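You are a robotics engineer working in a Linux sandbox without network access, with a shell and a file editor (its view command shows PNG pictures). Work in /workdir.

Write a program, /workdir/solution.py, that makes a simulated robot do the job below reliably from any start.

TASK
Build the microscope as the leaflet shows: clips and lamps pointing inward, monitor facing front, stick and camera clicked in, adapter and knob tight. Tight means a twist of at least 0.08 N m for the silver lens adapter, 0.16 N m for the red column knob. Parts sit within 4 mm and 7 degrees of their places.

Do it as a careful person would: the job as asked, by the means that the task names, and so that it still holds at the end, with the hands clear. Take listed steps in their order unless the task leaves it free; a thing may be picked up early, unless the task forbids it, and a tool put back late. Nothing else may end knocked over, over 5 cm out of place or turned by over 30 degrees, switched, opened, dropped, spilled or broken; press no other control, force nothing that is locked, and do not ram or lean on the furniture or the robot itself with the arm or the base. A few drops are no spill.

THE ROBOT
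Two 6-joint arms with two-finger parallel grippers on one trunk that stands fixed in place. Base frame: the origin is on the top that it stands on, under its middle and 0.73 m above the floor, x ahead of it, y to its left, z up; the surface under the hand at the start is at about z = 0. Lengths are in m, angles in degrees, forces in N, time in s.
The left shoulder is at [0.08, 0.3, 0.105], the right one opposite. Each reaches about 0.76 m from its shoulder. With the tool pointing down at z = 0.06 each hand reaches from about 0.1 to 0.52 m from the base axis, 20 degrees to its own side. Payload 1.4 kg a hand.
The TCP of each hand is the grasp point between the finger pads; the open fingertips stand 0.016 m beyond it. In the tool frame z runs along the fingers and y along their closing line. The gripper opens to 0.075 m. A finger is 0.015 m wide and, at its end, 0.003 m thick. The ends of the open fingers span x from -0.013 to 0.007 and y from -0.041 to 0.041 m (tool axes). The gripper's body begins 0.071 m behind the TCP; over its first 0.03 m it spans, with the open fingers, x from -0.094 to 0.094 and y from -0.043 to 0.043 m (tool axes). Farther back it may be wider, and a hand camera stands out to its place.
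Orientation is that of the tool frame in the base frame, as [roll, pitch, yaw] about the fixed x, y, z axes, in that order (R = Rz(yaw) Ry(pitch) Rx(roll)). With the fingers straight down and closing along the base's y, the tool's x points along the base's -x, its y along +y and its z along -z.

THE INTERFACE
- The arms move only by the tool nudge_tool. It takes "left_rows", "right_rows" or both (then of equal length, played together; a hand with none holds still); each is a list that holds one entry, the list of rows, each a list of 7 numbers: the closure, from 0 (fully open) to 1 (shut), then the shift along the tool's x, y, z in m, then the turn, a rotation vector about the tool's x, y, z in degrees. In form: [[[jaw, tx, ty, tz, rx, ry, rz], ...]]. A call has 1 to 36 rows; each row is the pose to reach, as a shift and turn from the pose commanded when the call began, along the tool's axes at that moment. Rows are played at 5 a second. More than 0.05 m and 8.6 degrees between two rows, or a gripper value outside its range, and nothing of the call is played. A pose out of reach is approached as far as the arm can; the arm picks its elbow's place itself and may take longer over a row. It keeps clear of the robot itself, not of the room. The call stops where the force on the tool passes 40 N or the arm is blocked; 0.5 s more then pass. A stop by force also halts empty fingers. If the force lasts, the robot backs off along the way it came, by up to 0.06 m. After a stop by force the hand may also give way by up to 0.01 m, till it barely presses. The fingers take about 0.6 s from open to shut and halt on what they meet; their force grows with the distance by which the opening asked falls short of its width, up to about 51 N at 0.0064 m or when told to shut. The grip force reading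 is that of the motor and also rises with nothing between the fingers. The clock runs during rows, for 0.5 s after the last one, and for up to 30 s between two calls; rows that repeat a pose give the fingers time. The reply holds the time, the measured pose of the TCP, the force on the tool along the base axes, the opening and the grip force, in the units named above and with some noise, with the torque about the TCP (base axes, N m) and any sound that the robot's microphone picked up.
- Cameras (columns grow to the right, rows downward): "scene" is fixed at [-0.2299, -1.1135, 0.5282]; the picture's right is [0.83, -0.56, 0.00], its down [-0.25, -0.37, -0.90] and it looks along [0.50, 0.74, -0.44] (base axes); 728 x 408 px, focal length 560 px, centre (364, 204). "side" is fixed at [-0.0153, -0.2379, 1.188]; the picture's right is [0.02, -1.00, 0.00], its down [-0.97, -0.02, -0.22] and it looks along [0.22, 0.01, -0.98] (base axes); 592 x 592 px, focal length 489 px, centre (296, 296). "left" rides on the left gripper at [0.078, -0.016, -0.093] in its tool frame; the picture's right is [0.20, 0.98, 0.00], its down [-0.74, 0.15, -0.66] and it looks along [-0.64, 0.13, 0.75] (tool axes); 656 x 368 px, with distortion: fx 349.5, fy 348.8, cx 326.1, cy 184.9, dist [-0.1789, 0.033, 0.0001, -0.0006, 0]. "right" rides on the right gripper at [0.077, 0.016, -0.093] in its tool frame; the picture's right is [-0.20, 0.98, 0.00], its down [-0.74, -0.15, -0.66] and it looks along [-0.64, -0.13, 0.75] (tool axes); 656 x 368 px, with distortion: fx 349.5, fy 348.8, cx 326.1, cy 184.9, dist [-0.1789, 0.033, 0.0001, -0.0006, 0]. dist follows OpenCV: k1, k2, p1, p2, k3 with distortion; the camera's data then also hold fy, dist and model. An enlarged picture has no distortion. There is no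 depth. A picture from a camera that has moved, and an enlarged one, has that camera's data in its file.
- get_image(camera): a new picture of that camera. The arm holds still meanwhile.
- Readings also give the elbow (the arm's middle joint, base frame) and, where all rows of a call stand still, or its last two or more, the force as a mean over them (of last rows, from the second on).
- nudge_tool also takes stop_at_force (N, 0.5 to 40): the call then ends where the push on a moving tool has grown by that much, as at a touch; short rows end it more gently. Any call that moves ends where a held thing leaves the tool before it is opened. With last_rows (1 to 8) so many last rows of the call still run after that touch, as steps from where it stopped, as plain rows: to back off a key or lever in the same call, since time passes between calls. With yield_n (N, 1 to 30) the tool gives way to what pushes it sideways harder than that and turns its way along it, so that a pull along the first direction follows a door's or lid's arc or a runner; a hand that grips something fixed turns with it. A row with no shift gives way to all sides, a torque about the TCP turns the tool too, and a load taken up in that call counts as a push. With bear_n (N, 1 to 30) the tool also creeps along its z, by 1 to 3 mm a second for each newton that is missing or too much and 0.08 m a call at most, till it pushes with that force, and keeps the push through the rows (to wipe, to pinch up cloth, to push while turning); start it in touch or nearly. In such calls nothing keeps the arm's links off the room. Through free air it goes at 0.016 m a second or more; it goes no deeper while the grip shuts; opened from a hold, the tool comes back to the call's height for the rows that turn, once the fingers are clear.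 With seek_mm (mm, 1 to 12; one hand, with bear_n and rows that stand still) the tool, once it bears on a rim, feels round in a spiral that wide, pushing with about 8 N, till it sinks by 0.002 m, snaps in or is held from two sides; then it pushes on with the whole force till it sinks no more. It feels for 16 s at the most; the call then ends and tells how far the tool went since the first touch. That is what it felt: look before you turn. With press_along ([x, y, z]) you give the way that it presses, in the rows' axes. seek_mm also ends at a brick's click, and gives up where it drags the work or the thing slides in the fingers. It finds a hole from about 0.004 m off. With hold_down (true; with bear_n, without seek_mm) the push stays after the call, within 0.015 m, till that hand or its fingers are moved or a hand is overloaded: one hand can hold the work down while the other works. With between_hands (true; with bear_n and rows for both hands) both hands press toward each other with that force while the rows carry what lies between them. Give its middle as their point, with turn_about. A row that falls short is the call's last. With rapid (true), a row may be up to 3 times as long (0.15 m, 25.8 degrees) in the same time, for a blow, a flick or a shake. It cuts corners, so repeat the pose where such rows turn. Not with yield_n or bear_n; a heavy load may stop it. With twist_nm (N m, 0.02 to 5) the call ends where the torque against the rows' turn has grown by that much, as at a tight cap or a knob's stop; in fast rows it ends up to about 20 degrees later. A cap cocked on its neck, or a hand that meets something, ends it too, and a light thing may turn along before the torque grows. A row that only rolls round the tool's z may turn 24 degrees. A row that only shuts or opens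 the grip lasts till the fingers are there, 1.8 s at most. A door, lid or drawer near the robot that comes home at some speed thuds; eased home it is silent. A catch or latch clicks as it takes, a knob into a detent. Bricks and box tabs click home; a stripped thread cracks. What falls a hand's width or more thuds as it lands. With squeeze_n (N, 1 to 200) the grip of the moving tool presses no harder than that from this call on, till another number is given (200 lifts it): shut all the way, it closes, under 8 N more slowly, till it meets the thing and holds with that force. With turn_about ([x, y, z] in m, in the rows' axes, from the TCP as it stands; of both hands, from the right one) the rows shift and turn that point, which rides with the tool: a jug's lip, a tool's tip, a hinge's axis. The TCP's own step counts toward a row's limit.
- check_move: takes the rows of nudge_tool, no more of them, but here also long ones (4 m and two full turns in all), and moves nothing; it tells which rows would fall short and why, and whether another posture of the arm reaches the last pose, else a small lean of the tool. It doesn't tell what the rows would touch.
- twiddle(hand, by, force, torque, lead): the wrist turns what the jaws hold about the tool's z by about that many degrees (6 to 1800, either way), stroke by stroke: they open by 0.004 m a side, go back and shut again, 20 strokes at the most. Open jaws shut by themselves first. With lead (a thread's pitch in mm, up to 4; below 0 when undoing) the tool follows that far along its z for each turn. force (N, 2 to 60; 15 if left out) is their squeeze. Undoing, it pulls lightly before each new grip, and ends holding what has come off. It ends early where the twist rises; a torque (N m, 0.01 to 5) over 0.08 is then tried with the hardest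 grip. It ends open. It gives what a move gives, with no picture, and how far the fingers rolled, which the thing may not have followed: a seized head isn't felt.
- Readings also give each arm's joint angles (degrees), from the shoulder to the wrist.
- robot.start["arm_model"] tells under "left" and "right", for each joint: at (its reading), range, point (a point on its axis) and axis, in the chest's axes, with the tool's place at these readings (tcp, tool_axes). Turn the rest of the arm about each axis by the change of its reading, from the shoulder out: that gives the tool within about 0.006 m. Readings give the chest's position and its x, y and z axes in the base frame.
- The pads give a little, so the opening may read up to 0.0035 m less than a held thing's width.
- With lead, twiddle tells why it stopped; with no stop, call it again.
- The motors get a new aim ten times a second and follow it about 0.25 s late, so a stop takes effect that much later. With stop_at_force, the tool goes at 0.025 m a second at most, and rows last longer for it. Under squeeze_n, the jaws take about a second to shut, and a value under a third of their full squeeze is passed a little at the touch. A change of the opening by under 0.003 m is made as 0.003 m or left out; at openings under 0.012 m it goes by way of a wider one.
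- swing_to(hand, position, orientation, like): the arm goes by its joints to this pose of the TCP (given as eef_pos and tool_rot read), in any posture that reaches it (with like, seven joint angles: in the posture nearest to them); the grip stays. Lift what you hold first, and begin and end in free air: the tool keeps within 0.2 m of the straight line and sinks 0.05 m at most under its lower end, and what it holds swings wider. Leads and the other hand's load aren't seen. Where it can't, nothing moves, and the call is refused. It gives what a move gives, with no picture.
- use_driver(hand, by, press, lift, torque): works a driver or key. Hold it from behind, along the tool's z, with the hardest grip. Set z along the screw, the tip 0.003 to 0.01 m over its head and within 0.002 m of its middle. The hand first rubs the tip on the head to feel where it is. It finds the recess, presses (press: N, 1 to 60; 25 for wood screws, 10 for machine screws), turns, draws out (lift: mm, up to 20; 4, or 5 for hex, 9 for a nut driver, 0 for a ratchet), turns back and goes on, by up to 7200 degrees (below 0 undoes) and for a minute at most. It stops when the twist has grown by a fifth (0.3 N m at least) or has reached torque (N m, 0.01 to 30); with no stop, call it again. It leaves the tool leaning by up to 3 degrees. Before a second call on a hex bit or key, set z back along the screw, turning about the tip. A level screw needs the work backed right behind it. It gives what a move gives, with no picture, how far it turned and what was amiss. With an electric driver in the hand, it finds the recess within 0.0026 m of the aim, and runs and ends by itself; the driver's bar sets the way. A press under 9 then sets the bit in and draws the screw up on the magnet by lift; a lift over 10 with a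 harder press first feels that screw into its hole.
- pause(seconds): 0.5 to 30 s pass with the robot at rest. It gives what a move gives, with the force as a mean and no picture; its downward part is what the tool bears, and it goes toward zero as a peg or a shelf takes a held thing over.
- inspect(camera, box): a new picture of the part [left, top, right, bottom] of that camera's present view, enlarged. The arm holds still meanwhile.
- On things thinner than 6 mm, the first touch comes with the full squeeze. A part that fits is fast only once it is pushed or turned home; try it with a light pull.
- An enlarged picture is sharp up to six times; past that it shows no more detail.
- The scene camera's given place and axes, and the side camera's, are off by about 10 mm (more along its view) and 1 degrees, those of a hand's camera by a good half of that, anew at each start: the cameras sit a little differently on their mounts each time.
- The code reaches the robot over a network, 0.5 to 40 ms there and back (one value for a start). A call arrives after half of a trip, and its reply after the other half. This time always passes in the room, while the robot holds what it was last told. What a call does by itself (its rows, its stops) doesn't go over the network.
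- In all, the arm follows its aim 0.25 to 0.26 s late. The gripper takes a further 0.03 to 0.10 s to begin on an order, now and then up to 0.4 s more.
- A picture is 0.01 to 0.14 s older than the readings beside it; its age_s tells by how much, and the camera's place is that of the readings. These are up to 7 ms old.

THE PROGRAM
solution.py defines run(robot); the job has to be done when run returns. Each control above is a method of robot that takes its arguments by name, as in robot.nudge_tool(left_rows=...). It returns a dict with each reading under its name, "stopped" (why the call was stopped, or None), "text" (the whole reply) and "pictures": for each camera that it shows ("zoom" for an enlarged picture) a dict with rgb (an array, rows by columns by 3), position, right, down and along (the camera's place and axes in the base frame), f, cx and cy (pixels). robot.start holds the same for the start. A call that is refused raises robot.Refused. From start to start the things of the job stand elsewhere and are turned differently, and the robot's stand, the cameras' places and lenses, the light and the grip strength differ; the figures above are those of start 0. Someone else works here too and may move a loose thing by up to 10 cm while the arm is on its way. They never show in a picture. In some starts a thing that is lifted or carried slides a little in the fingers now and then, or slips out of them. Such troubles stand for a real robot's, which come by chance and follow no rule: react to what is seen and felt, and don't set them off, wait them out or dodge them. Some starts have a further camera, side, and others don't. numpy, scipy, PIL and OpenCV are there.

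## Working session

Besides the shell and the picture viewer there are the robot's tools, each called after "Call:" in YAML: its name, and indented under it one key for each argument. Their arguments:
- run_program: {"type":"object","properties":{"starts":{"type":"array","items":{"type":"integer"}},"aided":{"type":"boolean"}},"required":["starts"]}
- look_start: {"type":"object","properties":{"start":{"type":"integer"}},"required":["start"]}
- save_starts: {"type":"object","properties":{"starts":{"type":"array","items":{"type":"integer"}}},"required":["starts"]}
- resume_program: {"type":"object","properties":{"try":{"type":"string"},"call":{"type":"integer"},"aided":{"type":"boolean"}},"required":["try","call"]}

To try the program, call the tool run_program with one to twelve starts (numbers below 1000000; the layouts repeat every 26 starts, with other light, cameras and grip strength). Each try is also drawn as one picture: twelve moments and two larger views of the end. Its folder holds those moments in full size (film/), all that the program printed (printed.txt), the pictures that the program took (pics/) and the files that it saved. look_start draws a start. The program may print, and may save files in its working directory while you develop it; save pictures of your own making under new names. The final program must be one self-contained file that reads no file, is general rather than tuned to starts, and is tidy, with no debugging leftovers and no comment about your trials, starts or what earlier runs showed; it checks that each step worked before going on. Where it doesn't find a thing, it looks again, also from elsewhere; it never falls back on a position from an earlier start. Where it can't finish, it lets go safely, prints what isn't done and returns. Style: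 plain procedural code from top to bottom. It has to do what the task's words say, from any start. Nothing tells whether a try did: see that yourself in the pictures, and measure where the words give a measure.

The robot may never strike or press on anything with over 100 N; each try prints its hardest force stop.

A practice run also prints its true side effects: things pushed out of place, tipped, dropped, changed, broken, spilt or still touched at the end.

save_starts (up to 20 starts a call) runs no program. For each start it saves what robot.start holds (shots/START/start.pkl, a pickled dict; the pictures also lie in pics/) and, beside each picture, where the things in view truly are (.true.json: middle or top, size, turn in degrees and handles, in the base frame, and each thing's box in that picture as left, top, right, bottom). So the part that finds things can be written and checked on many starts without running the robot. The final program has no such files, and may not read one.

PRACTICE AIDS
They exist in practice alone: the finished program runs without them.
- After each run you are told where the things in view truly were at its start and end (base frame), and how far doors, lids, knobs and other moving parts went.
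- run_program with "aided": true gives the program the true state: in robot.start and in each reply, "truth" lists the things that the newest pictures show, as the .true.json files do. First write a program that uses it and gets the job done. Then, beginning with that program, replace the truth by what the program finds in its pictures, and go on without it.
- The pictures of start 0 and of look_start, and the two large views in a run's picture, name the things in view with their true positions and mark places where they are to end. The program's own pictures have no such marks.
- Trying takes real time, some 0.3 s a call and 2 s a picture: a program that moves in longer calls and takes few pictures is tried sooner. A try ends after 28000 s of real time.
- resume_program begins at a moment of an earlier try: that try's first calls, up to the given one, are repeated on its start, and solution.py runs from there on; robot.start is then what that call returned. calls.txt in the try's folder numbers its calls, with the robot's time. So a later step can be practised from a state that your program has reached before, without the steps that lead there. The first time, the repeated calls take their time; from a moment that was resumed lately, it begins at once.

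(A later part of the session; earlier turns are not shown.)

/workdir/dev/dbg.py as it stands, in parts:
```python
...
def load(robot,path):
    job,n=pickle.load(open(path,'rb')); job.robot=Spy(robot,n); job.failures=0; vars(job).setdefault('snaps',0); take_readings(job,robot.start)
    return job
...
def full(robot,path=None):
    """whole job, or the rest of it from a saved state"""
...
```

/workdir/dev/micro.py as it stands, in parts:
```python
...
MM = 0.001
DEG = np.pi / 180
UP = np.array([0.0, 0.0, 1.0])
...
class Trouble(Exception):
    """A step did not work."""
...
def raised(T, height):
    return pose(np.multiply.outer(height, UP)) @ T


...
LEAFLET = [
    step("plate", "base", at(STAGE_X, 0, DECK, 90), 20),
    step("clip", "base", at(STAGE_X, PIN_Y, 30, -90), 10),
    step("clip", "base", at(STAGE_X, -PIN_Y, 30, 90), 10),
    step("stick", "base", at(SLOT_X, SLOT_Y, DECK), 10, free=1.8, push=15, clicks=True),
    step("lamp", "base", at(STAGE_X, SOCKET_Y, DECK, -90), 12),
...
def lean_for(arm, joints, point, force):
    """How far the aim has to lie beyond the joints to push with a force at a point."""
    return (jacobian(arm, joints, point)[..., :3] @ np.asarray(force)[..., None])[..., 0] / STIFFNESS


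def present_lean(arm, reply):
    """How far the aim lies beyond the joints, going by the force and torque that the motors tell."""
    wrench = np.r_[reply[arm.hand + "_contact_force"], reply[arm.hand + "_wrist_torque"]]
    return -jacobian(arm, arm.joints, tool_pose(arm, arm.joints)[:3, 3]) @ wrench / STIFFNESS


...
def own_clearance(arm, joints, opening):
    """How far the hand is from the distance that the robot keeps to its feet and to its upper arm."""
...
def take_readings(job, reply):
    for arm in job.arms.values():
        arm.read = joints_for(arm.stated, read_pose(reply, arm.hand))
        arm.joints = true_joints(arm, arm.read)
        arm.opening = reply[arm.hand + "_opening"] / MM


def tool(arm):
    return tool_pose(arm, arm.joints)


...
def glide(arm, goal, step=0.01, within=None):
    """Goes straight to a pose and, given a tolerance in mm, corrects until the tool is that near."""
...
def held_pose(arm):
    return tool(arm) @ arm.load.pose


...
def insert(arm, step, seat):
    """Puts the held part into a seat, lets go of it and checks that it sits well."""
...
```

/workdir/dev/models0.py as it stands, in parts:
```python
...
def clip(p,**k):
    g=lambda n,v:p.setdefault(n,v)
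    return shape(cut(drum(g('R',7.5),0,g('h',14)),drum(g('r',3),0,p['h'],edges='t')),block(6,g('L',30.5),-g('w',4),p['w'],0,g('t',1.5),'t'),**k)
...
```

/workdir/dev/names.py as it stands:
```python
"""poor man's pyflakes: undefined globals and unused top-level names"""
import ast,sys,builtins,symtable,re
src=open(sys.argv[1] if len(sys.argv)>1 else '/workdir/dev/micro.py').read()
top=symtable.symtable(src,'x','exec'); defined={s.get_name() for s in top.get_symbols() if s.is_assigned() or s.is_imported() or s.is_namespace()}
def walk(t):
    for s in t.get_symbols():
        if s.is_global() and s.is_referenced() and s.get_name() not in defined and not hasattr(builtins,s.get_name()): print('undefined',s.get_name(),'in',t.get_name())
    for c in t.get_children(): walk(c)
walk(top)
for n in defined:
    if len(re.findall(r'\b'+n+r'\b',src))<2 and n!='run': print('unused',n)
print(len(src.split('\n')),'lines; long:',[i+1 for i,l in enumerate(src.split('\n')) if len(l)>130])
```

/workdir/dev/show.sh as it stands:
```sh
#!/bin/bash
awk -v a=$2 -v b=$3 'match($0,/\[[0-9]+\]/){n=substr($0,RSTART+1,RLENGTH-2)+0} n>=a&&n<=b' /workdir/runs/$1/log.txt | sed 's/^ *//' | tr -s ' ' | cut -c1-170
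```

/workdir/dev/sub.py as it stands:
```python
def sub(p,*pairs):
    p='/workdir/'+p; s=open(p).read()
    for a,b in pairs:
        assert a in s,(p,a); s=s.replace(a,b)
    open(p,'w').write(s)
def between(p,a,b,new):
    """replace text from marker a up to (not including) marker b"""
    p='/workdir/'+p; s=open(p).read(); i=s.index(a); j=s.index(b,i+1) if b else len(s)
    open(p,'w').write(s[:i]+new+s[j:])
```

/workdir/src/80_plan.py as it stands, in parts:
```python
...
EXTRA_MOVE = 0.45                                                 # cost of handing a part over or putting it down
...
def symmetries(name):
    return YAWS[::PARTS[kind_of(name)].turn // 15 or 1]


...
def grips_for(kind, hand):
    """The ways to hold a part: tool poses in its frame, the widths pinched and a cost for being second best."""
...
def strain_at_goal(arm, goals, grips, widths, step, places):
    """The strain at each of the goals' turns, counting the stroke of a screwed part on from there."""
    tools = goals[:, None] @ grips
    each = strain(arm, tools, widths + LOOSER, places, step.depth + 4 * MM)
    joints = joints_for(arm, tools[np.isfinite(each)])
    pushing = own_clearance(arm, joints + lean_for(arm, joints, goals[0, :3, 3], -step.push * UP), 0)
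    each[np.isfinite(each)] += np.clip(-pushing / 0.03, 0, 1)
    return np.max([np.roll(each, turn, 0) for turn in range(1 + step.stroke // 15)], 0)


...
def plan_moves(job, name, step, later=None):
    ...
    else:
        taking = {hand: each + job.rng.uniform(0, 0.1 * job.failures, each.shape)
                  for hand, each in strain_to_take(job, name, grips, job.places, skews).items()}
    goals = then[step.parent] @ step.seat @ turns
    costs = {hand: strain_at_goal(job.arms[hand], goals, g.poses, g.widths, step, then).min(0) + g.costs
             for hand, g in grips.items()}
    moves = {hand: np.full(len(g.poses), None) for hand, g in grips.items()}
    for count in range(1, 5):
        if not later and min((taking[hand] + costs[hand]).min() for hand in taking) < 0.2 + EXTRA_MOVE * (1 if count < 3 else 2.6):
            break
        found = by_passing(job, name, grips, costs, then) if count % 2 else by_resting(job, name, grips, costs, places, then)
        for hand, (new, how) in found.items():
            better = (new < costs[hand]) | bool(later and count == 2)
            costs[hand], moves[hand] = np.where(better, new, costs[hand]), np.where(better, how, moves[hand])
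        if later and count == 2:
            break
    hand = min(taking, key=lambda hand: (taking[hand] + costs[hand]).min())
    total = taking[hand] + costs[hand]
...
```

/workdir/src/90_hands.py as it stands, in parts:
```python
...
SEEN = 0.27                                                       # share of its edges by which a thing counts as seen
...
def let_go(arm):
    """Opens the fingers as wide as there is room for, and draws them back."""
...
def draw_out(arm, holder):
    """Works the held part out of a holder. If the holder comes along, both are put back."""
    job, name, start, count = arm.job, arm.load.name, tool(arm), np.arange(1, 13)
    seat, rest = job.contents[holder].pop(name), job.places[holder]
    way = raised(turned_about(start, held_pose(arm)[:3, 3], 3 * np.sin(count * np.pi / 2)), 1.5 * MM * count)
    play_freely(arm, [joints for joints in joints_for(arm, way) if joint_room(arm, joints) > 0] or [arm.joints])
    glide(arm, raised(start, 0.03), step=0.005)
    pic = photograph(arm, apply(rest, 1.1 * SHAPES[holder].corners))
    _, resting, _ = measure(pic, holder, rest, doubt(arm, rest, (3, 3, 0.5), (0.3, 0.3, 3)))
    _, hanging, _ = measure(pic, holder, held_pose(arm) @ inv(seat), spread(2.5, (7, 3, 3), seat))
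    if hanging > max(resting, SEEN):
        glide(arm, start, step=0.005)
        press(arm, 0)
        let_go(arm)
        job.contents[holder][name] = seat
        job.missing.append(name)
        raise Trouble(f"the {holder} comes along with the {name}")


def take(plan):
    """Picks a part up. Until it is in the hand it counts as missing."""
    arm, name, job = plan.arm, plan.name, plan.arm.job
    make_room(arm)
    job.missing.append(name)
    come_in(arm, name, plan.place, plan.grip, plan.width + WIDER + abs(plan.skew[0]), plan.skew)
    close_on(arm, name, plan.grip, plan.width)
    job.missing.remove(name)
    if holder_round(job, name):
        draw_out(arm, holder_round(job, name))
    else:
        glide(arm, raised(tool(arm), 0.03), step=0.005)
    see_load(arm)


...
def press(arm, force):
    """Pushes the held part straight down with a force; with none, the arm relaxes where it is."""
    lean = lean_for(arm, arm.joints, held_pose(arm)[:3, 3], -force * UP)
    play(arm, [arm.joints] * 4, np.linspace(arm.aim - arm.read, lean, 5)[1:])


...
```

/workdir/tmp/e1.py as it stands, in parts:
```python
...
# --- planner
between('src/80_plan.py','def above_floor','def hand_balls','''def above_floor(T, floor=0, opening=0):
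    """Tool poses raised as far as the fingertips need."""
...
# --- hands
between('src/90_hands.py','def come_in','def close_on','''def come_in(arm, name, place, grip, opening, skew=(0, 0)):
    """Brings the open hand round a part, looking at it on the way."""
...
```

```bash
cd /workdir; sh dev/show.sh 031_start1 211 346 | grep -v "l base\|r base" | head -150; ls runs/031_start1/fits | grep -i "holder\|trouble" | head
```

```text
[211] clear_view left ('first clip',) 0.83
[213] l first clip 0.43 d=[-0.2 0.5 -0.2 -0. 0. 0.1] err=[-0. -0. -0.2] tilt=[-0. -0.] yaw=-58.8
[213] l first clip 0.42 d=[-0.1 0.5 -0.2 -0. 0. -0.6] err=[-0. -0. -0.2] tilt=[-0. -0.] yaw=-47.6
[213] l first clip 0.43 d=[-0. 0.5 -0.2 -0. 0. -0.1] err=[-0. -0. -0.2] tilt=[-0. -0.] yaw=-35.1
[213] l first clip 0.42 d=[ 0.1 0.5 -0.2 -0. 0. -0.1] err=[-0. -0. -0.2] tilt=[-0. -0.] yaw=-23.1
[213] l first clip 0.67 d=[ 0.2 0.5 0. 0. -0. 11.1] err=[ 0. -0. 0.] tilt=[-0. 0.] yaw=0.1
[213] l first clip 0.67 d=[ 0.3 0.4 -0. 0. -0. -0.8] err=[ 0. -0. -0.] tilt=[-0. 0.] yaw=0.2
[213] l first clip 0.67 d=[ 0.4 0.4 -0. -0. -0.1 -12.7] err=[-0. -0.1 -0. ] tilt=[0. 0.1] yaw=0.3
[213] l first clip 0.41 d=[ 0.4 0.3 -0.2 0. 0. -0.5] err=[-0. -0. -0.2] tilt=[-0. -0.] yaw=24.5
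[213] l first clip 0.41 d=[ 0.5 0.2 -0.2 0. 0. -0.1] err=[-0. -0. -0.2] tilt=[-0. -0.] yaw=36.9
[213] l first clip 0.41 d=[ 0.5 0.1 -0.2 0. -0. -0.6] err=[-0. -0. -0.2] tilt=[-0. -0.] yaw=48.4
[213] l first clip 0.40 d=[ 0.5 -0. -0.2 0. -0. 0.3] err=[-0. -0. -0.2] tilt=[-0. -0.] yaw=61.3
[213] CLIP first clip -0.8 true err=[-0.4 0.2 -0. ] tilt=[0. 0.] yaw=1.0
[213] clear_view left ('second clip',) 0.83
[215] l second clip 0.47 d=[-0.4 0.4 -0.2 -0. 0.1 0.2] err=[ 0. -0.6 -0.2] tilt=[0.1 0.1] yaw=-81.8
[215] l second clip 0.47 d=[-0.3 0.5 -0.3 -0. 0.1 -0.2] err=[ 0. -0.6 -0.3] tilt=[0.1 0.1] yaw=-70.2
[215] l second clip 0.47 d=[-0.2 0.5 -0.2 0. 0.1 -0.5] err=[ 0. -0.6 -0.2] tilt=[0.1 0.1] yaw=-58.5
[215] l second clip 0.46 d=[-0.1 0.5 -0.2 0. 0.1 0.5] err=[ 0. -0.6 -0.2] tilt=[0.1 0.1] yaw=-45.5
[215] l second clip 0.46 d=[ 0.1 0.5 -0.3 0. 0.1 -0.3] err=[ 0. -0.6 -0.3] tilt=[0.1 0.1] yaw=-34.3
[215] l second clip 0.46 d=[ 0.2 0.5 -0.2 0.1 0.1 -0.5] err=[ 0. -0.6 -0.2] tilt=[0.1 0.1] yaw=-22.5
[215] l second clip 0.71 d=[ 0.2 0.5 -0.2 0.1 0.1 10.6] err=[-0. -0.7 -0.2] tilt=[0.1 0.1] yaw=0.6
[215] l second clip 0.71 d=[ 0.4 0.4 -0.3 0.1 0. -1.4] err=[-0. -0.6 -0.3] tilt=[0.1 0.1] yaw=0.7
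[215] l second clip 0.71 d=[ 0.4 0.3 -0.3 0.1 0. -13.3] err=[ 0. -0.6 -0.3] tilt=[0.1 0.1] yaw=0.8
[215] l second clip 0.45 d=[ 0.5 0.2 -0.2 0.1 -0. 0.4] err=[ 0. -0.6 -0.2] tilt=[0.1 0.1] yaw=26.4
[215] l second clip 0.44 d=[ 0.5 0.1 -0.2 0.1 -0. 0.7] err=[ 0. -0.6 -0.2] tilt=[0.1 0.1] yaw=38.7
[215] CLIP second clip 22.6 true err=[ 0.5 -0.8 -0. ] tilt=[0. 0.] yaw=-22.0
[218] l second clip 0.66 d=[ 1.5 0.1 -0.3 0.1 -0. -0.2] err=[-0.2 0.5 -0.3] tilt=[0.1 0. ] yaw=0.3
[220] l second clip 0.66 d=[ 0. 0.2 -0.1 0.1 -0. -0.4] err=[-0.4 0.5 -0.4] tilt=[0.2 0. ] yaw=-0.0
[225] l second clip 0.58 d=[-1.1 -0.4 2.1 -0.2 1.1 0.1] err=[0.3 0.5 0.9] tilt=[-0.3 0.9] yaw=-0.9
[225] l second clip 0.55 d=[-1.1 -0.3 2.9 -0.4 2.6 0.1] err=[0.3 0.5 1.7] tilt=[-1.1 2.2] yaw=-0.9
[225] load True [-0.1 0.2 -2.3 0. -1.1 -0.1]
[225] close_on l tool [239.36 136.39 48.12] q [-47. 24. 11. -15. -3. 11.] F [0.8, -1.0, -0.6] M [0.01, 0.03, 0.03] open 13.6 t 439.2
[229] turned second clip 22.6
[229] clear_view left ('second clip',) 0.83
[231] l second clip 0.47 d=[ 1.3 1.5 -0.2 0.1 -0.1 -0.3] err=[ 0.1 1. -0.2] tilt=[ 0. -0.2] yaw=-60.3
[231] l second clip 0.47 d=[ 1.6 1.2 -0.2 0.1 -0.1 -0.2] err=[ 0.2 1. -0.2] tilt=[ 0. -0.2] yaw=-48.2
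[231] l second clip 0.47 d=[ 1.8 0.8 -0.2 0.1 -0.1 -0.8] err=[ 0.2 1. -0.2] tilt=[ 0. -0.2] yaw=-36.7
[231] l second clip 0.48 d=[ 1.9 0.5 -0.2 0.1 -0.1 -0.1] err=[ 0.1 1. -0.2] tilt=[ 0. -0.2] yaw=-24.1
[231] l second clip 0.73 d=[ 2. 0.1 -0.2 0.1 -0.2 12.4] err=[ 0.1 1. -0.2] tilt=[ 0.1 -0.2] yaw=0.4
[231] l second clip 0.73 d=[ 1.9 -0.4 -0.1 0. -0.1 0.6] err=[ 0.2 0.9 -0.1] tilt=[ 0. -0.1] yaw=0.6
[231] l second clip 0.72 d=[ 1.8 -0.8 -0.1 -0. -0.1 -11.2] err=[ 0.2 0.9 -0.1] tilt=[-0. -0.1] yaw=0.8
[231] l second clip 0.49 d=[ 1.6 -1.1 -0.2 -0. -0.2 0.1] err=[ 0.1 1. -0.2] tilt=[ 0. -0.2] yaw=24.1
[231] l second clip 0.50 d=[ 1.4 -1.4 -0.2 -0.1 -0.1 -0.1] err=[ 0.2 1. -0.2] tilt=[ 0. -0.2] yaw=35.9
[231] l second clip 0.49 d=[ 1. -1.7 -0.2 -0.1 -0.1 -0.4] err=[ 0.1 1. -0.2] tilt=[ 0. -0.2] yaw=47.6
[231] l second clip 0.50 d=[ 0.6 -1.9 -0.2 -0.1 -0.1 -0.7] err=[ 0.1 1. -0.2] tilt=[ 0. -0.2] yaw=59.3
[231] CLIP second clip 0.4 true err=[-0.2 -1. -0. ] tilt=[0. 0.] yaw=0.0
clip [240. 214. 37.] yaw -91.0 tilt 0 | clip [240. 147. 37.] yaw 90.0 tilt 0
===== stick 451.7 337
[232] saved before3
[232] PLAN stick 0.09 l+48
[236] l stick 0.62 d=[-2.2 1.8 0.6 -0.1 -0.1 -0.3] err=[-0.8 -0.3 -0.4] tilt=[-0.1 0. ] yaw=-0.4
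[238] l stick 0.62 d=[-0.2 0.3 0. 0. -0. -0.1] err=[-1. -0.1 -0.4] tilt=[-0.1 0. ] yaw=-0.5
[242] l stick 0.54 d=[-0.5 0.3 1. 0. 0.2 -0. ] err=[-1.1 -0.6 0.1] tilt=[0.1 0.1] yaw=0.4
[242] l stick 0.56 d=[-0.8 0.2 0.9 0. -0.1 -0. ] err=[-1.4 -0.6 0.1] tilt=[-0.2 0.1] yaw=0.4
[242] load True [-0.4 0.2 -0.9 -0. 0.2 0.1]
[242] close_on l tool [312.04 397.85 40.33] q [ 27. -29. 67. -85. 10. 9.] F [1.2, 0.5, 1.2] M [0.04, 0.06, 0.0] open 8.1 t 468.4
[245] l holder 0.52 d=[-0.1 -0.4 -0.2 0.2 -0. -0. ] 
[245] l holder 0.13 d=[ 1.1 -3.7 -9.3 -10.9 1. -0.7] 
[246] l stick 0.66 d=[ 0. 0.3 0. 0.1 0.1 -0. ] err=[-0.4 -1.8 -0.6] tilt=[0.4 0.2] yaw=0.3
[246] l stick 0.66 d=[-0. 0.3 0. 0.1 0.2 -0. ] err=[-0.4 -1.8 -0.6] tilt=[0.5 0.2] yaw=0.3
[246] load True [-0.5 0.3 -0.9 -0. 0.3 0.1]
[246] saved held3
[248] l stick 0.62 d=[ 0.1 0.4 0.1 0.1 -0.3 -0. ] err=[-0.8 0.2 -0.2] tilt=[-0.4 0.1] yaw=-0.0
[248] l stick 0.58 d=[-1.8 0.2 0.6 0. -0.9 -0. ] err=[-2.6 -0.1 0.3] tilt=[-1. 0.2] yaw=-0.0
[248] load True [-0.5 0.4 -1. -0.1 0. 0.1]
[251] l stick 0.46 d=[-1.2 0.3 0.2 0.1 0. -0. ] err=[-1.9 1. -0.5] tilt=[ 0.2 -0.3] yaw=-0.2
[251] l stick 0.45 d=[-2.5 0.1 0.5 0. -0.4 -0. ] err=[-3.2 0.9 -0.2] tilt=[-0.3 -0.2] yaw=-0.2
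[251] load True [ 0.1 0.3 -2. -0.1 0. 0.1]
[254] wiped [-2.1 -0.5 9.7 0.2 0.5 -1.2] [3.7, -2.6, 1.3] q [-19. -34. 66. -77. -13. -12.]
[257] wiped [-2.3 -0.9 8. -0.1 0.7 -1.7] [1.9, -1.4, 2.0] q [-18. -34. 66. -77. -12. -12.]
[258] engage True [-2.4 -0.8 -3.7 -0. 0.9 -1.8]
[259] press 10 l tool [308.26 242.71 45.03] q [-18. -34. 66. -77. -12. -12.] F [1.8, -1.9, 6.9] M [0.03, -0.07, 0.03] open 8.1 t 492.1
[260] left hand out of reach, approached as far as the arm can: row 4 (row 4: the arm would meet the robot's body; short by 0.006 m and 1.0 degrees)
[260] press 14 l tool [306.76 243.62 41.13] q [-18. -33. 67. -77. -12. -11.] F [1.4, -0.5, 10.2] M [-0.01, -0.05, 0.05] open 8.1 t 493.4
[261] left hand out of reach, approached as far as the arm can: row 1 (row 1: the arm would meet the robot's body; short by 0.015 m and 3.0 degrees)
[261] press 18 l tool [306.76 243.62 41.13] q [-18. -33. 67. -77. -12. -11.] F [1.6, -0.5, 10.6] M [0.05, -0.08, 0.04] open 8.1 t 494.1
[262] left hand out of reach, approached as far as the arm can: row 1 (row 1: the arm would meet the robot's body; short by 0.021 m and 4.0 degrees)
[262] press 22 l tool [306.76 243.62 41.13] q [-18. -33. 67. -77. -12. -11.] F [0.7, -0.2, 11.1] M [0.03, -0.08, 0.02] open 8.1 t 494.8
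[263] left hand out of reach, approached as far as the arm can: row 1 (row 1: the arm would meet the robot's body; short by 0.026 m and 6.0 degrees)
[263] press 26 l tool [306.76 243.62 41.13] q [-18. -33. 67. -77. -12. -11.] F [0.8, 0.1, 11.6] M [0.04, -0.06, 0.03] open 8.1 t 495.5
[264] left hand out of reach, approached as far as the arm can: row 1 (row 1: the arm would meet the robot's body; short by 0.032 m and 7.0 degrees)
[264] press 30 l tool [306.76 243.62 41.13] q [-18. -33. 67. -77. -12. -11.] F [1.2, -0.9, 11.5] M [0.01, -0.07, 0.08] open 8.1 t 496.3
[265] left hand out of reach, approached as far as the arm can: row 1 (row 1: the arm would meet the robot's body; short by 0.036 m and 8.0 degrees)
[265] press 34 l tool [306.76 243.62 41.03] q [-18. -33. 67. -77. -12. -11.] F [1.8, -0.2, 11.4] M [0.05, -0.05, 0.04] open 8.1 t 497.0
[265] click_in False
[267] to 15.0 [-0.2 -2.2 14. -0. 0.8 -2.1] [0.2, -0.1, -2.6]
[268] l stick 0.52 d=[-0.3 0.2 0.2 0.1 -0.2 -0. ] err=[-2.1 0. 0.4] tilt=[ 0.8 -0.1] yaw=-0.0
[268] l stick 0.52 d=[-0.7 0.1 0.3 0. -0.7 -0. ] err=[-2.4 0. 0.5] tilt=[ 0.3 -0.1] yaw=-0.0
[268] load True [ 0.3 0.2 -2.4 -0. -0.2 0. ]
[272] l stick 0.48 d=[-0.6 0.1 0.3 0. 0. -0. ] err=[-2.8 -0.1 0.3] tilt=[-0.2 0.1] yaw=0.1
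[272] l stick 0.48 d=[-1.1 0.1 0.5 -0. -0.2 -0. ] err=[-3.3 -0.2 0.4] tilt=[-0.3 0.1] yaw=0.1
[272] load True [ 0.4 0.1 -3. -0. -0.2 0. ]
[275] wiped [-2.4 0.1 7.4 0. 0.5 -0.7] [2.8, -1.3, 2.7] q [-19. -34. 66. -77. -13. -13.]
[276] engage True [-3.5 0.5 -5. 0.1 0.8 -1.2]
[277] press 10 l tool [307.67 242.66 42.41] q [-19. -33. 67. -78. -13. -12.] F [0.9, -0.4, 10.7] M [0.07, -0.01, -0.02] open 8.1 t 510.0
[278] left hand out of reach, approached as far as the arm can: row 3 (row 3: the arm would meet the robot's body; short by 0.005 m and 1.0 degrees) heard: snap
[278] press 14 l tool [306.27 243.65 37.17] q [-19. -33. 68. -79. -13. -12.] F [3.8, -0.5, 6.0] M [0.01, -0.22, 0.01] open 8.1 t 511.2
[278] click_in True
[283] l stick 0.58 d=[ 0.5 -0.3 0.6 0.1 0.1 -0.1] err=[-0.5 0.5 0.1] tilt=[ 0.2 -0.1] yaw=0.9
[283] l stick 0.80 d=[0.9 0.2 0.5 0.1 0.3 3.5] err=[-0.1 1. -0. ] tilt=[ 0.5 -0.1] yaw=4.5
[283] on parent stick [0.9 0.2 0.5 0.1 0.3 3.5]
[283] GAP stick 0.7 err=[-0.2 -0.4 -0. ] tilt=[0. 0.] yaw=1.0
===== lamp 515.1 410
[283] saved before4
[283] PLAN first lamp 0.01 l+12
[286] l first lamp 0.63 d=[-0.5 1. -0.9 -0.1 0. 0.1] err=[ 0.8 0.1 -1.9] tilt=[-0. 0.1] yaw=-0.0
[288] l first lamp 0.69 d=[ 0.7 -1.2 0.3 0. -0. -0.1] err=[ 1.8 -0.9 -1.6] tilt=[-0. 0.1] yaw=-0.2
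[296] l first lamp 0.57 d=[-0.4 0.3 1.1 -0.3 -2.3 0.1] err=[ 1. 0.6 -1.3] tilt=[-2.5 -0.1] yaw=0.1
[296] l first lamp 0.52 d=[ 0.2 0.3 0.8 -0.1 -4.3 0. ] err=[ 1.6 0.8 -1.6] tilt=[-4.4 -0.7] yaw=0.1
[296] load True [ 0.7 0.4 -1.3 0.2 -2.3 -0.1]
[296] close_on l tool [303.85 455.16 35.98] q [ 33. 6. 29. -45. 4. 18.] F [0.4, -0.9, -0.4] M [-0.02, 0.03, 0.03] open 20.9 t 529.3
[299] l holder 0.50 d=[-1.6 0.2 1.4 0.1 -0.1 -0.4] 
[299] l holder 0.11 d=[ -3.3 -4.4 -3.3 -12.4 1. 1.4] 
[300] l first lamp 0.50 d=[-0.6 0.2 0.6 -0.2 -0.7 0. ] err=[ 1.1 0. -0.5] tilt=[-2.9 -0.2] yaw=0.0
[300] l first lamp 0.53 d=[-1.5 0.3 1.3 -0.1 0.6 0. ] err=[ 0.2 -0.1 0.1] tilt=[-1.6 0.1] yaw=-0.0
[300] load True [ 1.3 0.2 -2.1 0.2 -3. -0. ]
[300] saved held4
[302] l first lamp 0.47 d=[-1.6 -0.1 -1.6 0. 0.5 0. ] err=[-0.4 1.4 2. ] tilt=[-0.5 -0.5] yaw=0.4
[302] l first lamp 0.68 d=[-0.7 0.4 -3.4 -0.2 3.6 -0. ] err=[0.2 0.5 0.2] tilt=[-0.3 -3.6] yaw=0.4
[302] load True [ 1.6 0.4 1.4 0.2 0.6 -0. ]
[305] l first lamp 0.77 d=[ 0.2 0.5 -0.4 -0.1 0.1 -0.1] err=[ 0.7 -1.1 -1.2] tilt=[-0.1 -0.3] yaw=-0.1
[305] load True [1.5 0.5 1.9 0.2 0.7 0. ]
[308] wiped [-0.3 -0.3 7.4 -0.6 0.6 -0.8] [2.2, -2.1, 0.5] q [-13. -18. 46. -30. 13. 78.]
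[309] engage True [-1. -0.4 -6.7 -0.5 0.3 -0.9]
[310] to -1.5 [ 0.2 -1.3 -0.6 -0.5 0.4 -1.2] [-0.3, -0.1, 1.6]
[311] slide_home True [ 0.2 -0.8 -0.7 -0.5 0.3 -0.8]
[316] l first lamp 0.57 d=[ 0.5 0.5 0.2 0. 0.1 -0.3] err=[ 0.4 -1.3 -0.2] tilt=[-0.1 -0.2] yaw=0.7
[316] l first lamp 0.63 d=[ 1.1 1.1 -0.5 0.5 0.1 1.4] err=[ 1. -1.9 -1. ] tilt=[-0.6 -0.2] yaw=2.4
[316] on parent first lamp [ 0.5 0.5 0.2 0. 0.1 -0.3]
[316] GAP first lamp 0.25 err=[-0.4 -0.9 -0. ] tilt=[0. 0.] yaw=1.0
===== lamp 554.4 451
[316] saved before5
[316] PLAN second lamp 0.16 l-24
[318] l second lamp 0.68 d=[-1.7 0.6 -1.1 0.5 -0.1 -0.8] err=[-0.6 1.3 -2.1] tilt=[ 0. -0.5] yaw=1.1
[320] l second lamp 0.58 d=[-0.2 -0.4 0.2 -0. 0.1 -0.2] err=[-0.8 0.9 -2. ] tilt=[ 0.1 -0.4] yaw=0.9
[324] l second lamp 0.61 d=[ 0.2 -1.8 0.8 -0.3 0.1 -0. ] err=[-0.8 0.1 -1. ] tilt=[ 0.2 -0.3] yaw=1.0
[324] l second lamp 0.61 d=[ 0.2 -1.8 0.8 -0.3 0.1 -0. ] err=[-0.8 0.1 -1. ] tilt=[ 0.2 -0.3] yaw=1.0
[324] load True [-1.2 0.2 -1.4 0.1 -0.3 0.1]
[324] close_on l tool [289.63 513.4 37.39] q [ 24. 7. 37. -48. -24. 102.] F [-0.2, -0.1, 1.1] M [-0.05, 0.03, 0.03] open 21.2 t 564.2
[327] l holder 0.40 d=[-3.5 -2.1 -0.1 -0.1 0.1 -0.9] 
[327] l holder 0.41 d=[ 2.2 -0.8 3.5 -3.4 -0. 1.3] 
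[331] >> Fitting the lamp: the holder comes along with the second lamp.
File "/workdir/dev/micro.py", line 1888, in fetch
carry_out(plan)
~~~~~~~~~^^^^^^
File "/workdir/dev/dbg.py", line 113, in g
def g(*a,**k): f(*a,**k); return f0(*a,**k)
~~^^^^^^^^
File "/workdir/dev/micro.py", line 1872, in carry_out
take(plan)
0245_holder.jpg
0299_holder.jpg
0327_holder.jpg
0332_trouble.jpg
0347_trouble.jpg
0360_trouble.jpg
0373_trouble.jpg
0388_trouble.jpg
0403_trouble.jpg
0418_trouble.jpg
```

```bash
cd /workdir; cat dev/mont.py | head -20; python3 - <<'E'
import sys; sys.path.insert(0,'/workdir/dev')
import cv2,glob,numpy as np
fs=['runs/031_start1/fits/0327_holder.jpg',glob.glob('runs/031_start1/pics/*327_zoom.png')[0],'runs/031_start1/fits/0332_trouble.jpg',sorted(glob.glob('runs/031_start1/fits/034*_second_lamp.jpg'))[0]]
ims=[cv2.resize(cv2.imread(f),(656,368)) for f in fs]
cv2.imwrite('tmp/a.png',np.vstack([np.hstack(ims[:2]),np.hstack(ims[2:])]))
import pickle
L=pickle.load(open('runs/031_start1/log.pkl','rb'))
for n,k,kw,r in L:
    if 323<=n<=333: print(n,k,r.get('left_eef_pos'),r.get('left_opening'),r.get('left_contact_force'),r.get('heard'),[(t['name'][-6:],t['centre'],t['yaw'],t['tilt']) for t in r.get('truth') or [] if ('lamp' in t['name']) and t['centre'][1]>0.4])
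E
```

```text
import sys, cv2, numpy as np
def mont(files, cols, out, scale=1.0, labels=None):
    ims=[cv2.imread(f) if isinstance(f,str) else f for f in files]
    ims=[cv2.resize(i,None,fx=scale,fy=scale,interpolation=cv2.INTER_AREA if scale<1 else cv2.INTER_CUBIC) if i is not None else np.zeros((10,10,3),np.uint8) for i in ims]
    h=max(i.shape[0] for i in ims); w=max(i.shape[1] for i in ims)
    rows=(len(ims)+cols-1)//cols
    M=np.zeros((rows*h,cols*w,3),np.uint8)
    for k,i in enumerate(ims):
        r,c=divmod(k,cols); M[r*h:r*h+i.shape[0],c*w:c*w+i.shape[1]]=i
        lab=labels[k] if labels else (files[k].split('/')[-1] if isinstance(files[k],str) else str(k))
        cv2.putText(M,lab,(c*w+4,r*h+16),0,0.5,(0,255,255),1)
    cv2.imwrite(out,M)
if __name__=='__main__':
    mont(sys.argv[4:],int(sys.argv[2]),sys.argv[1],float(sys.argv[3]))
323 nudge_tool [0.2885, 0.5166, 0.0365] 0.0212 [-0.2, -0.1, 1.1] None [('t lamp', [0.301, 0.515, 0.051], 12.0, 0), ('holder', [0.304, 0.455, 0.009], -77.0, 0)]
324 inspect None None None None [('t lamp', [0.301, 0.515, 0.051], 12.0, 0), ('holder', [0.304, 0.455, 0.009], -77.0, 0)]
325 nudge_tool [0.2862, 0.5167, 0.0524] 0.0212 [-0.2, -0.2, -1.0] None [('t lamp', [0.299, 0.515, 0.062], 13.0, 0), ('holder', [0.303, 0.455, 0.009], -76.0, 0)]
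326 nudge_tool [0.2884, 0.5166, 0.0648] 0.0212 [-2.6, 1.5, -3.3] None [('t lamp', [0.3, 0.516, 0.074], 13.0, 0), ('holder', [0.303, 0.455, 0.009], -76.0, 0)]
327 inspect None None None None [('t lamp', [0.3, 0.516, 0.074], 13.0, 0), ('holder', [0.303, 0.455, 0.009], -76.0, 0)]
328 nudge_tool [0.2895, 0.5187, 0.0526] 0.0212 [-1.3, -3.1, 9.1] None [('t lamp', [0.302, 0.516, 0.063], 12.0, 2), ('holder', [0.303, 0.455, 0.009], -76.0, 0)]
329 nudge_tool [0.2897, 0.5194, 0.0526] 0.0212 [-1.5, -3.7, 8.0] None [('t lamp', [0.303, 0.517, 0.063], 12.0, 2), ('holder', [0.303, 0.455, 0.009], -76.0, 0)]
330 nudge_tool [0.2933, 0.5196, 0.0449] 0.038 [1.3, -1.2, 1.9] None [('t lamp', [0.318, 0.525, 0.048], 10.0, 34), ('holder', [0.303, 0.455, 0.009], -76.0, 0)]
331 nudge_tool [0.2921, 0.5041, 0.0716] 0.038 [-2.6, 0.6, -2.1] None [('t lamp', [0.333, 0.523, 0.03], 12.0, 69), ('holder', [0.303, 0.455, 0.009], -76.0, 0)]
332 get_image None None None None [('t lamp', [0.333, 0.523, 0.03], 12.0, 69), ('holder', [0.303, 0.455, 0.009], -76.0, 0)]
333 nudge_tool [0.2922, 0.5041, 0.0719] 0.0481 [0.0, 0.6, -2.1] None [('t lamp', [0.335, 0.524, 0.02], 12.0, 87), ('holder', [0.303, 0.455, 0.009], -76.0, 0)]
```

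View /workdir/tmp/a.png

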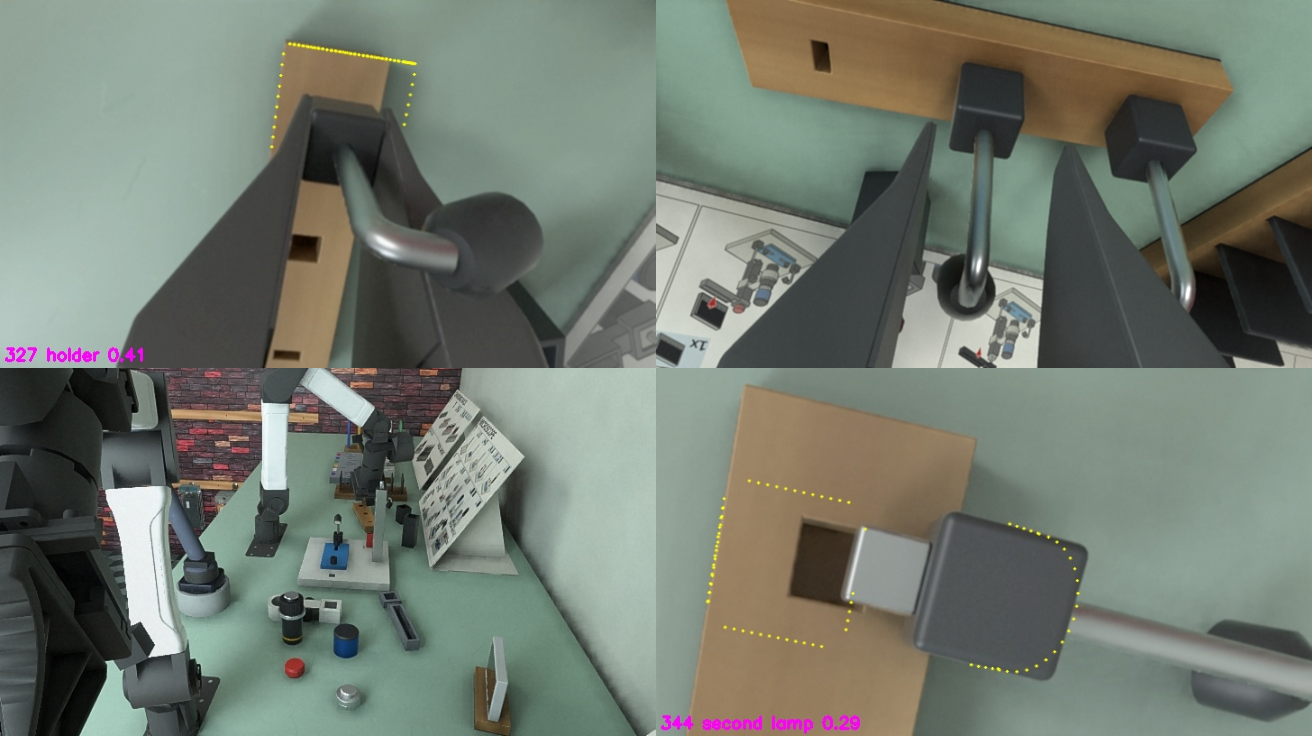

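```bash
cd /workdir/dev; cat > w7.py <<'E'
from dbg import *
from fake import Fake
job,n=pickle.load(open('/workdir/runs/031_start1/held3.pkl','rb')); arm=job.arms['left']
L=pickle.load(open('/workdir/runs/031_start1/log.pkl','rb'))
for n,k,kw,r in L:
    if n in(259,260,261,277):
        take_readings(job,r); p=held_pose(arm)[:3,3]
        print(n,(arm.joints/DEG).round(),[round(own_clearance(arm,arm.joints+lean_for(arm,arm.joints,p,-F*UP),0)*1000) for F in (0,6,10,12,14,18,22)],round(own_clearance(arm,arm.joints+present_lean(arm,r),8)*1000))
g=grips_for('stick','left'); st=LEAFLET[3]; places={k:v for k,v in job.places.items() if k!='stick'}
for h,a in job.arms.items():
    g=grips_for('stick',h); c=strain_at_goal(a,job.places['base']@st.seat@symmetries('stick'),g.poses,g.widths,st,places); tilt=-np.degrees(np.arctan2(g.poses[:,2,0],-g.poses[:,2,2])).round()
    for t in range(2): print(h,t,[(int(g.widths[i]),int(np.degrees(np.arccos(-g.poses[i,2,2]))),round(c[t,i],2)) for i in np.flatnonzero(np.isfinite(c[t]))])
E
python3 w7.py
```

```text
259 [-18. -34.  66. -77. -12. -12.] [55, 31, 15, 7, 0, -14, -27] 16
260 [-18. -33.  67. -77. -12. -11.] [53, 30, 14, 6, -1, -15, -27] 6
261 [-18. -33.  67. -77. -12. -11.] [53, 30, 14, 6, -1, -15, -27] 4
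277 [-19. -33.  67. -78. -13. -12.] [56, 32, 16, 8, 1, -13, -26] 11
left 0 [(8, 48, np.float64(0.03)), (8, 42, np.float64(0.2)), (8, 36, np.float64(0.22)), (8, 30, np.float64(0.22)), (8, 23, np.float64(0.22)), (8, 17, np.float64(0.22)), (8, 12, np.float64(0.22)), (8, 6, np.float64(0.22)), (8, 0, np.float64(0.22)), (8, 6, np.float64(0.22)), (8, 12, np.float64(0.22)), (8, 17, np.float64(0.22)), (17, 48, np.float64(0.0)), (17, 42, np.float64(0.0)), (17, 36, np.float64(0.0)), (17, 30, np.float64(0.44))]
left 1 [(17, 29, np.float64(0.0)), (17, 36, np.float64(0.0)), (17, 41, np.float64(0.0))]
right 0 []
right 1 []
```

```bash
cd /workdir; cat > tmp/e2.py <<'E'
import sys; sys.path.insert(0,'/workdir/dev')
from sub import *
between('src/90_hands.py','    if hanging > max(resting, SEEN):','def take(plan)','''    if hanging < 1.5 * max(resting, SEEN):
        return
    glide(arm, start, step=0.005)
    if (tool(arm) - start)[2, 3] > 4 * MM:
        return glide(arm, raised(start, 0.03), step=0.005)
    press(arm, 0)
    let_go(arm)
    job.contents[holder][name] = seat
    job.missing.append(name)
    raise Trouble(f"the {holder} comes along with the {name}")


''')
sub('src/80_plan.py',('np.clip(-pushing / 0.03, 0, 1)','np.clip(0.4 - pushing / 0.015, 0, 1)'),
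('''        if not later and min((taking[hand] + costs[hand]).min() for hand in taking) < 0.2 + EXTRA_MOVE * (1 if count < 3 else 2.6):
''','''        least = min((taking[hand] + costs[hand]).min() for hand in taking)
        if not later and least < 0.2 + EXTRA_MOVE * (1 if count < 3 else 2.6):
'''))
E
python3 tmp/e2.py; cd dev; sh build.sh; python3 names.py; (python3 p1.py 1 5 11 > ../tmp/p_a.txt &) ; python3 p1.py 18 21 6; sleep 20; cat ../tmp/p_a.txt; free -m; cat /sys/fs/cgroup/memory.max 2>/dev/null
```

```text
1989 lines; long: []
18 pla|cli|cli|sti|lam|lam 0.47 l+0_ 0.02 l+18|lon|foc|len|ada|cam|sho|bra|kno|mon 0.53 r+24_ 0.08 l+66| 20 129
21 pla|cli|cli|sti|lam|lam 0.46 l+0_ 0.01 l+12|lon|foc|len 0.47 r+0_ 0.02 r+18|ada|cam|sho|bra 0.44 r+30|kno|mon 0.64 r-6>l+78| 15 139
 6 pla|cli|cli 0.59 r-24|sti|lam|lam|lon|foc|len|ada|cam|sho|bra 0.59 r+0>l+90|kno|mon 1.10 r+30_ 0.65 r+0>l+96| 23 184
 1 pla|cli|cli|sti|lam|lam|lon|foc|len|ada|cam|sho|bra 0.35 r+42|kno|mon| 12 134
 5 pla|cli|cli|sti|lam|lam|lon|foc|len|ada|cam|sho|bra 0.68 r-6>l+72|kno|mon 1.09 r+30_ 0.64 r+12>l+84| 35 176
               total        used        free      shared  buff/cache   available
Mem:            3984         430        3418          13         368        3554
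Swap:              0           0           0
```

```bash
cd /workdir; sleep 15; cat tmp/p_a.txt; cat > solution.py <<'E'
import sys; sys.path.insert(0,'/workdir/dev')
from dbg import *
def run(robot): full(robot)
E
```

```text
 1 pla|cli|cli|sti|lam|lam|lon|foc|len|ada|cam|sho|bra 0.35 r+42|kno|mon| 12 134
 5 pla|cli|cli|sti|lam|lam|lon|foc|len|ada|cam|sho|bra 0.68 r-6>l+72|kno|mon 1.09 r+30_ 0.64 r+12>l+84| 35 176
11 pla|cli|cli|sti|lam|lam|lon|foc|len|ada|cam|sho|bra 0.59 r+0>l+90|kno|mon 1.85 r-60~(7, 0)_ 1.02 r+0>l+102| 45 176
```

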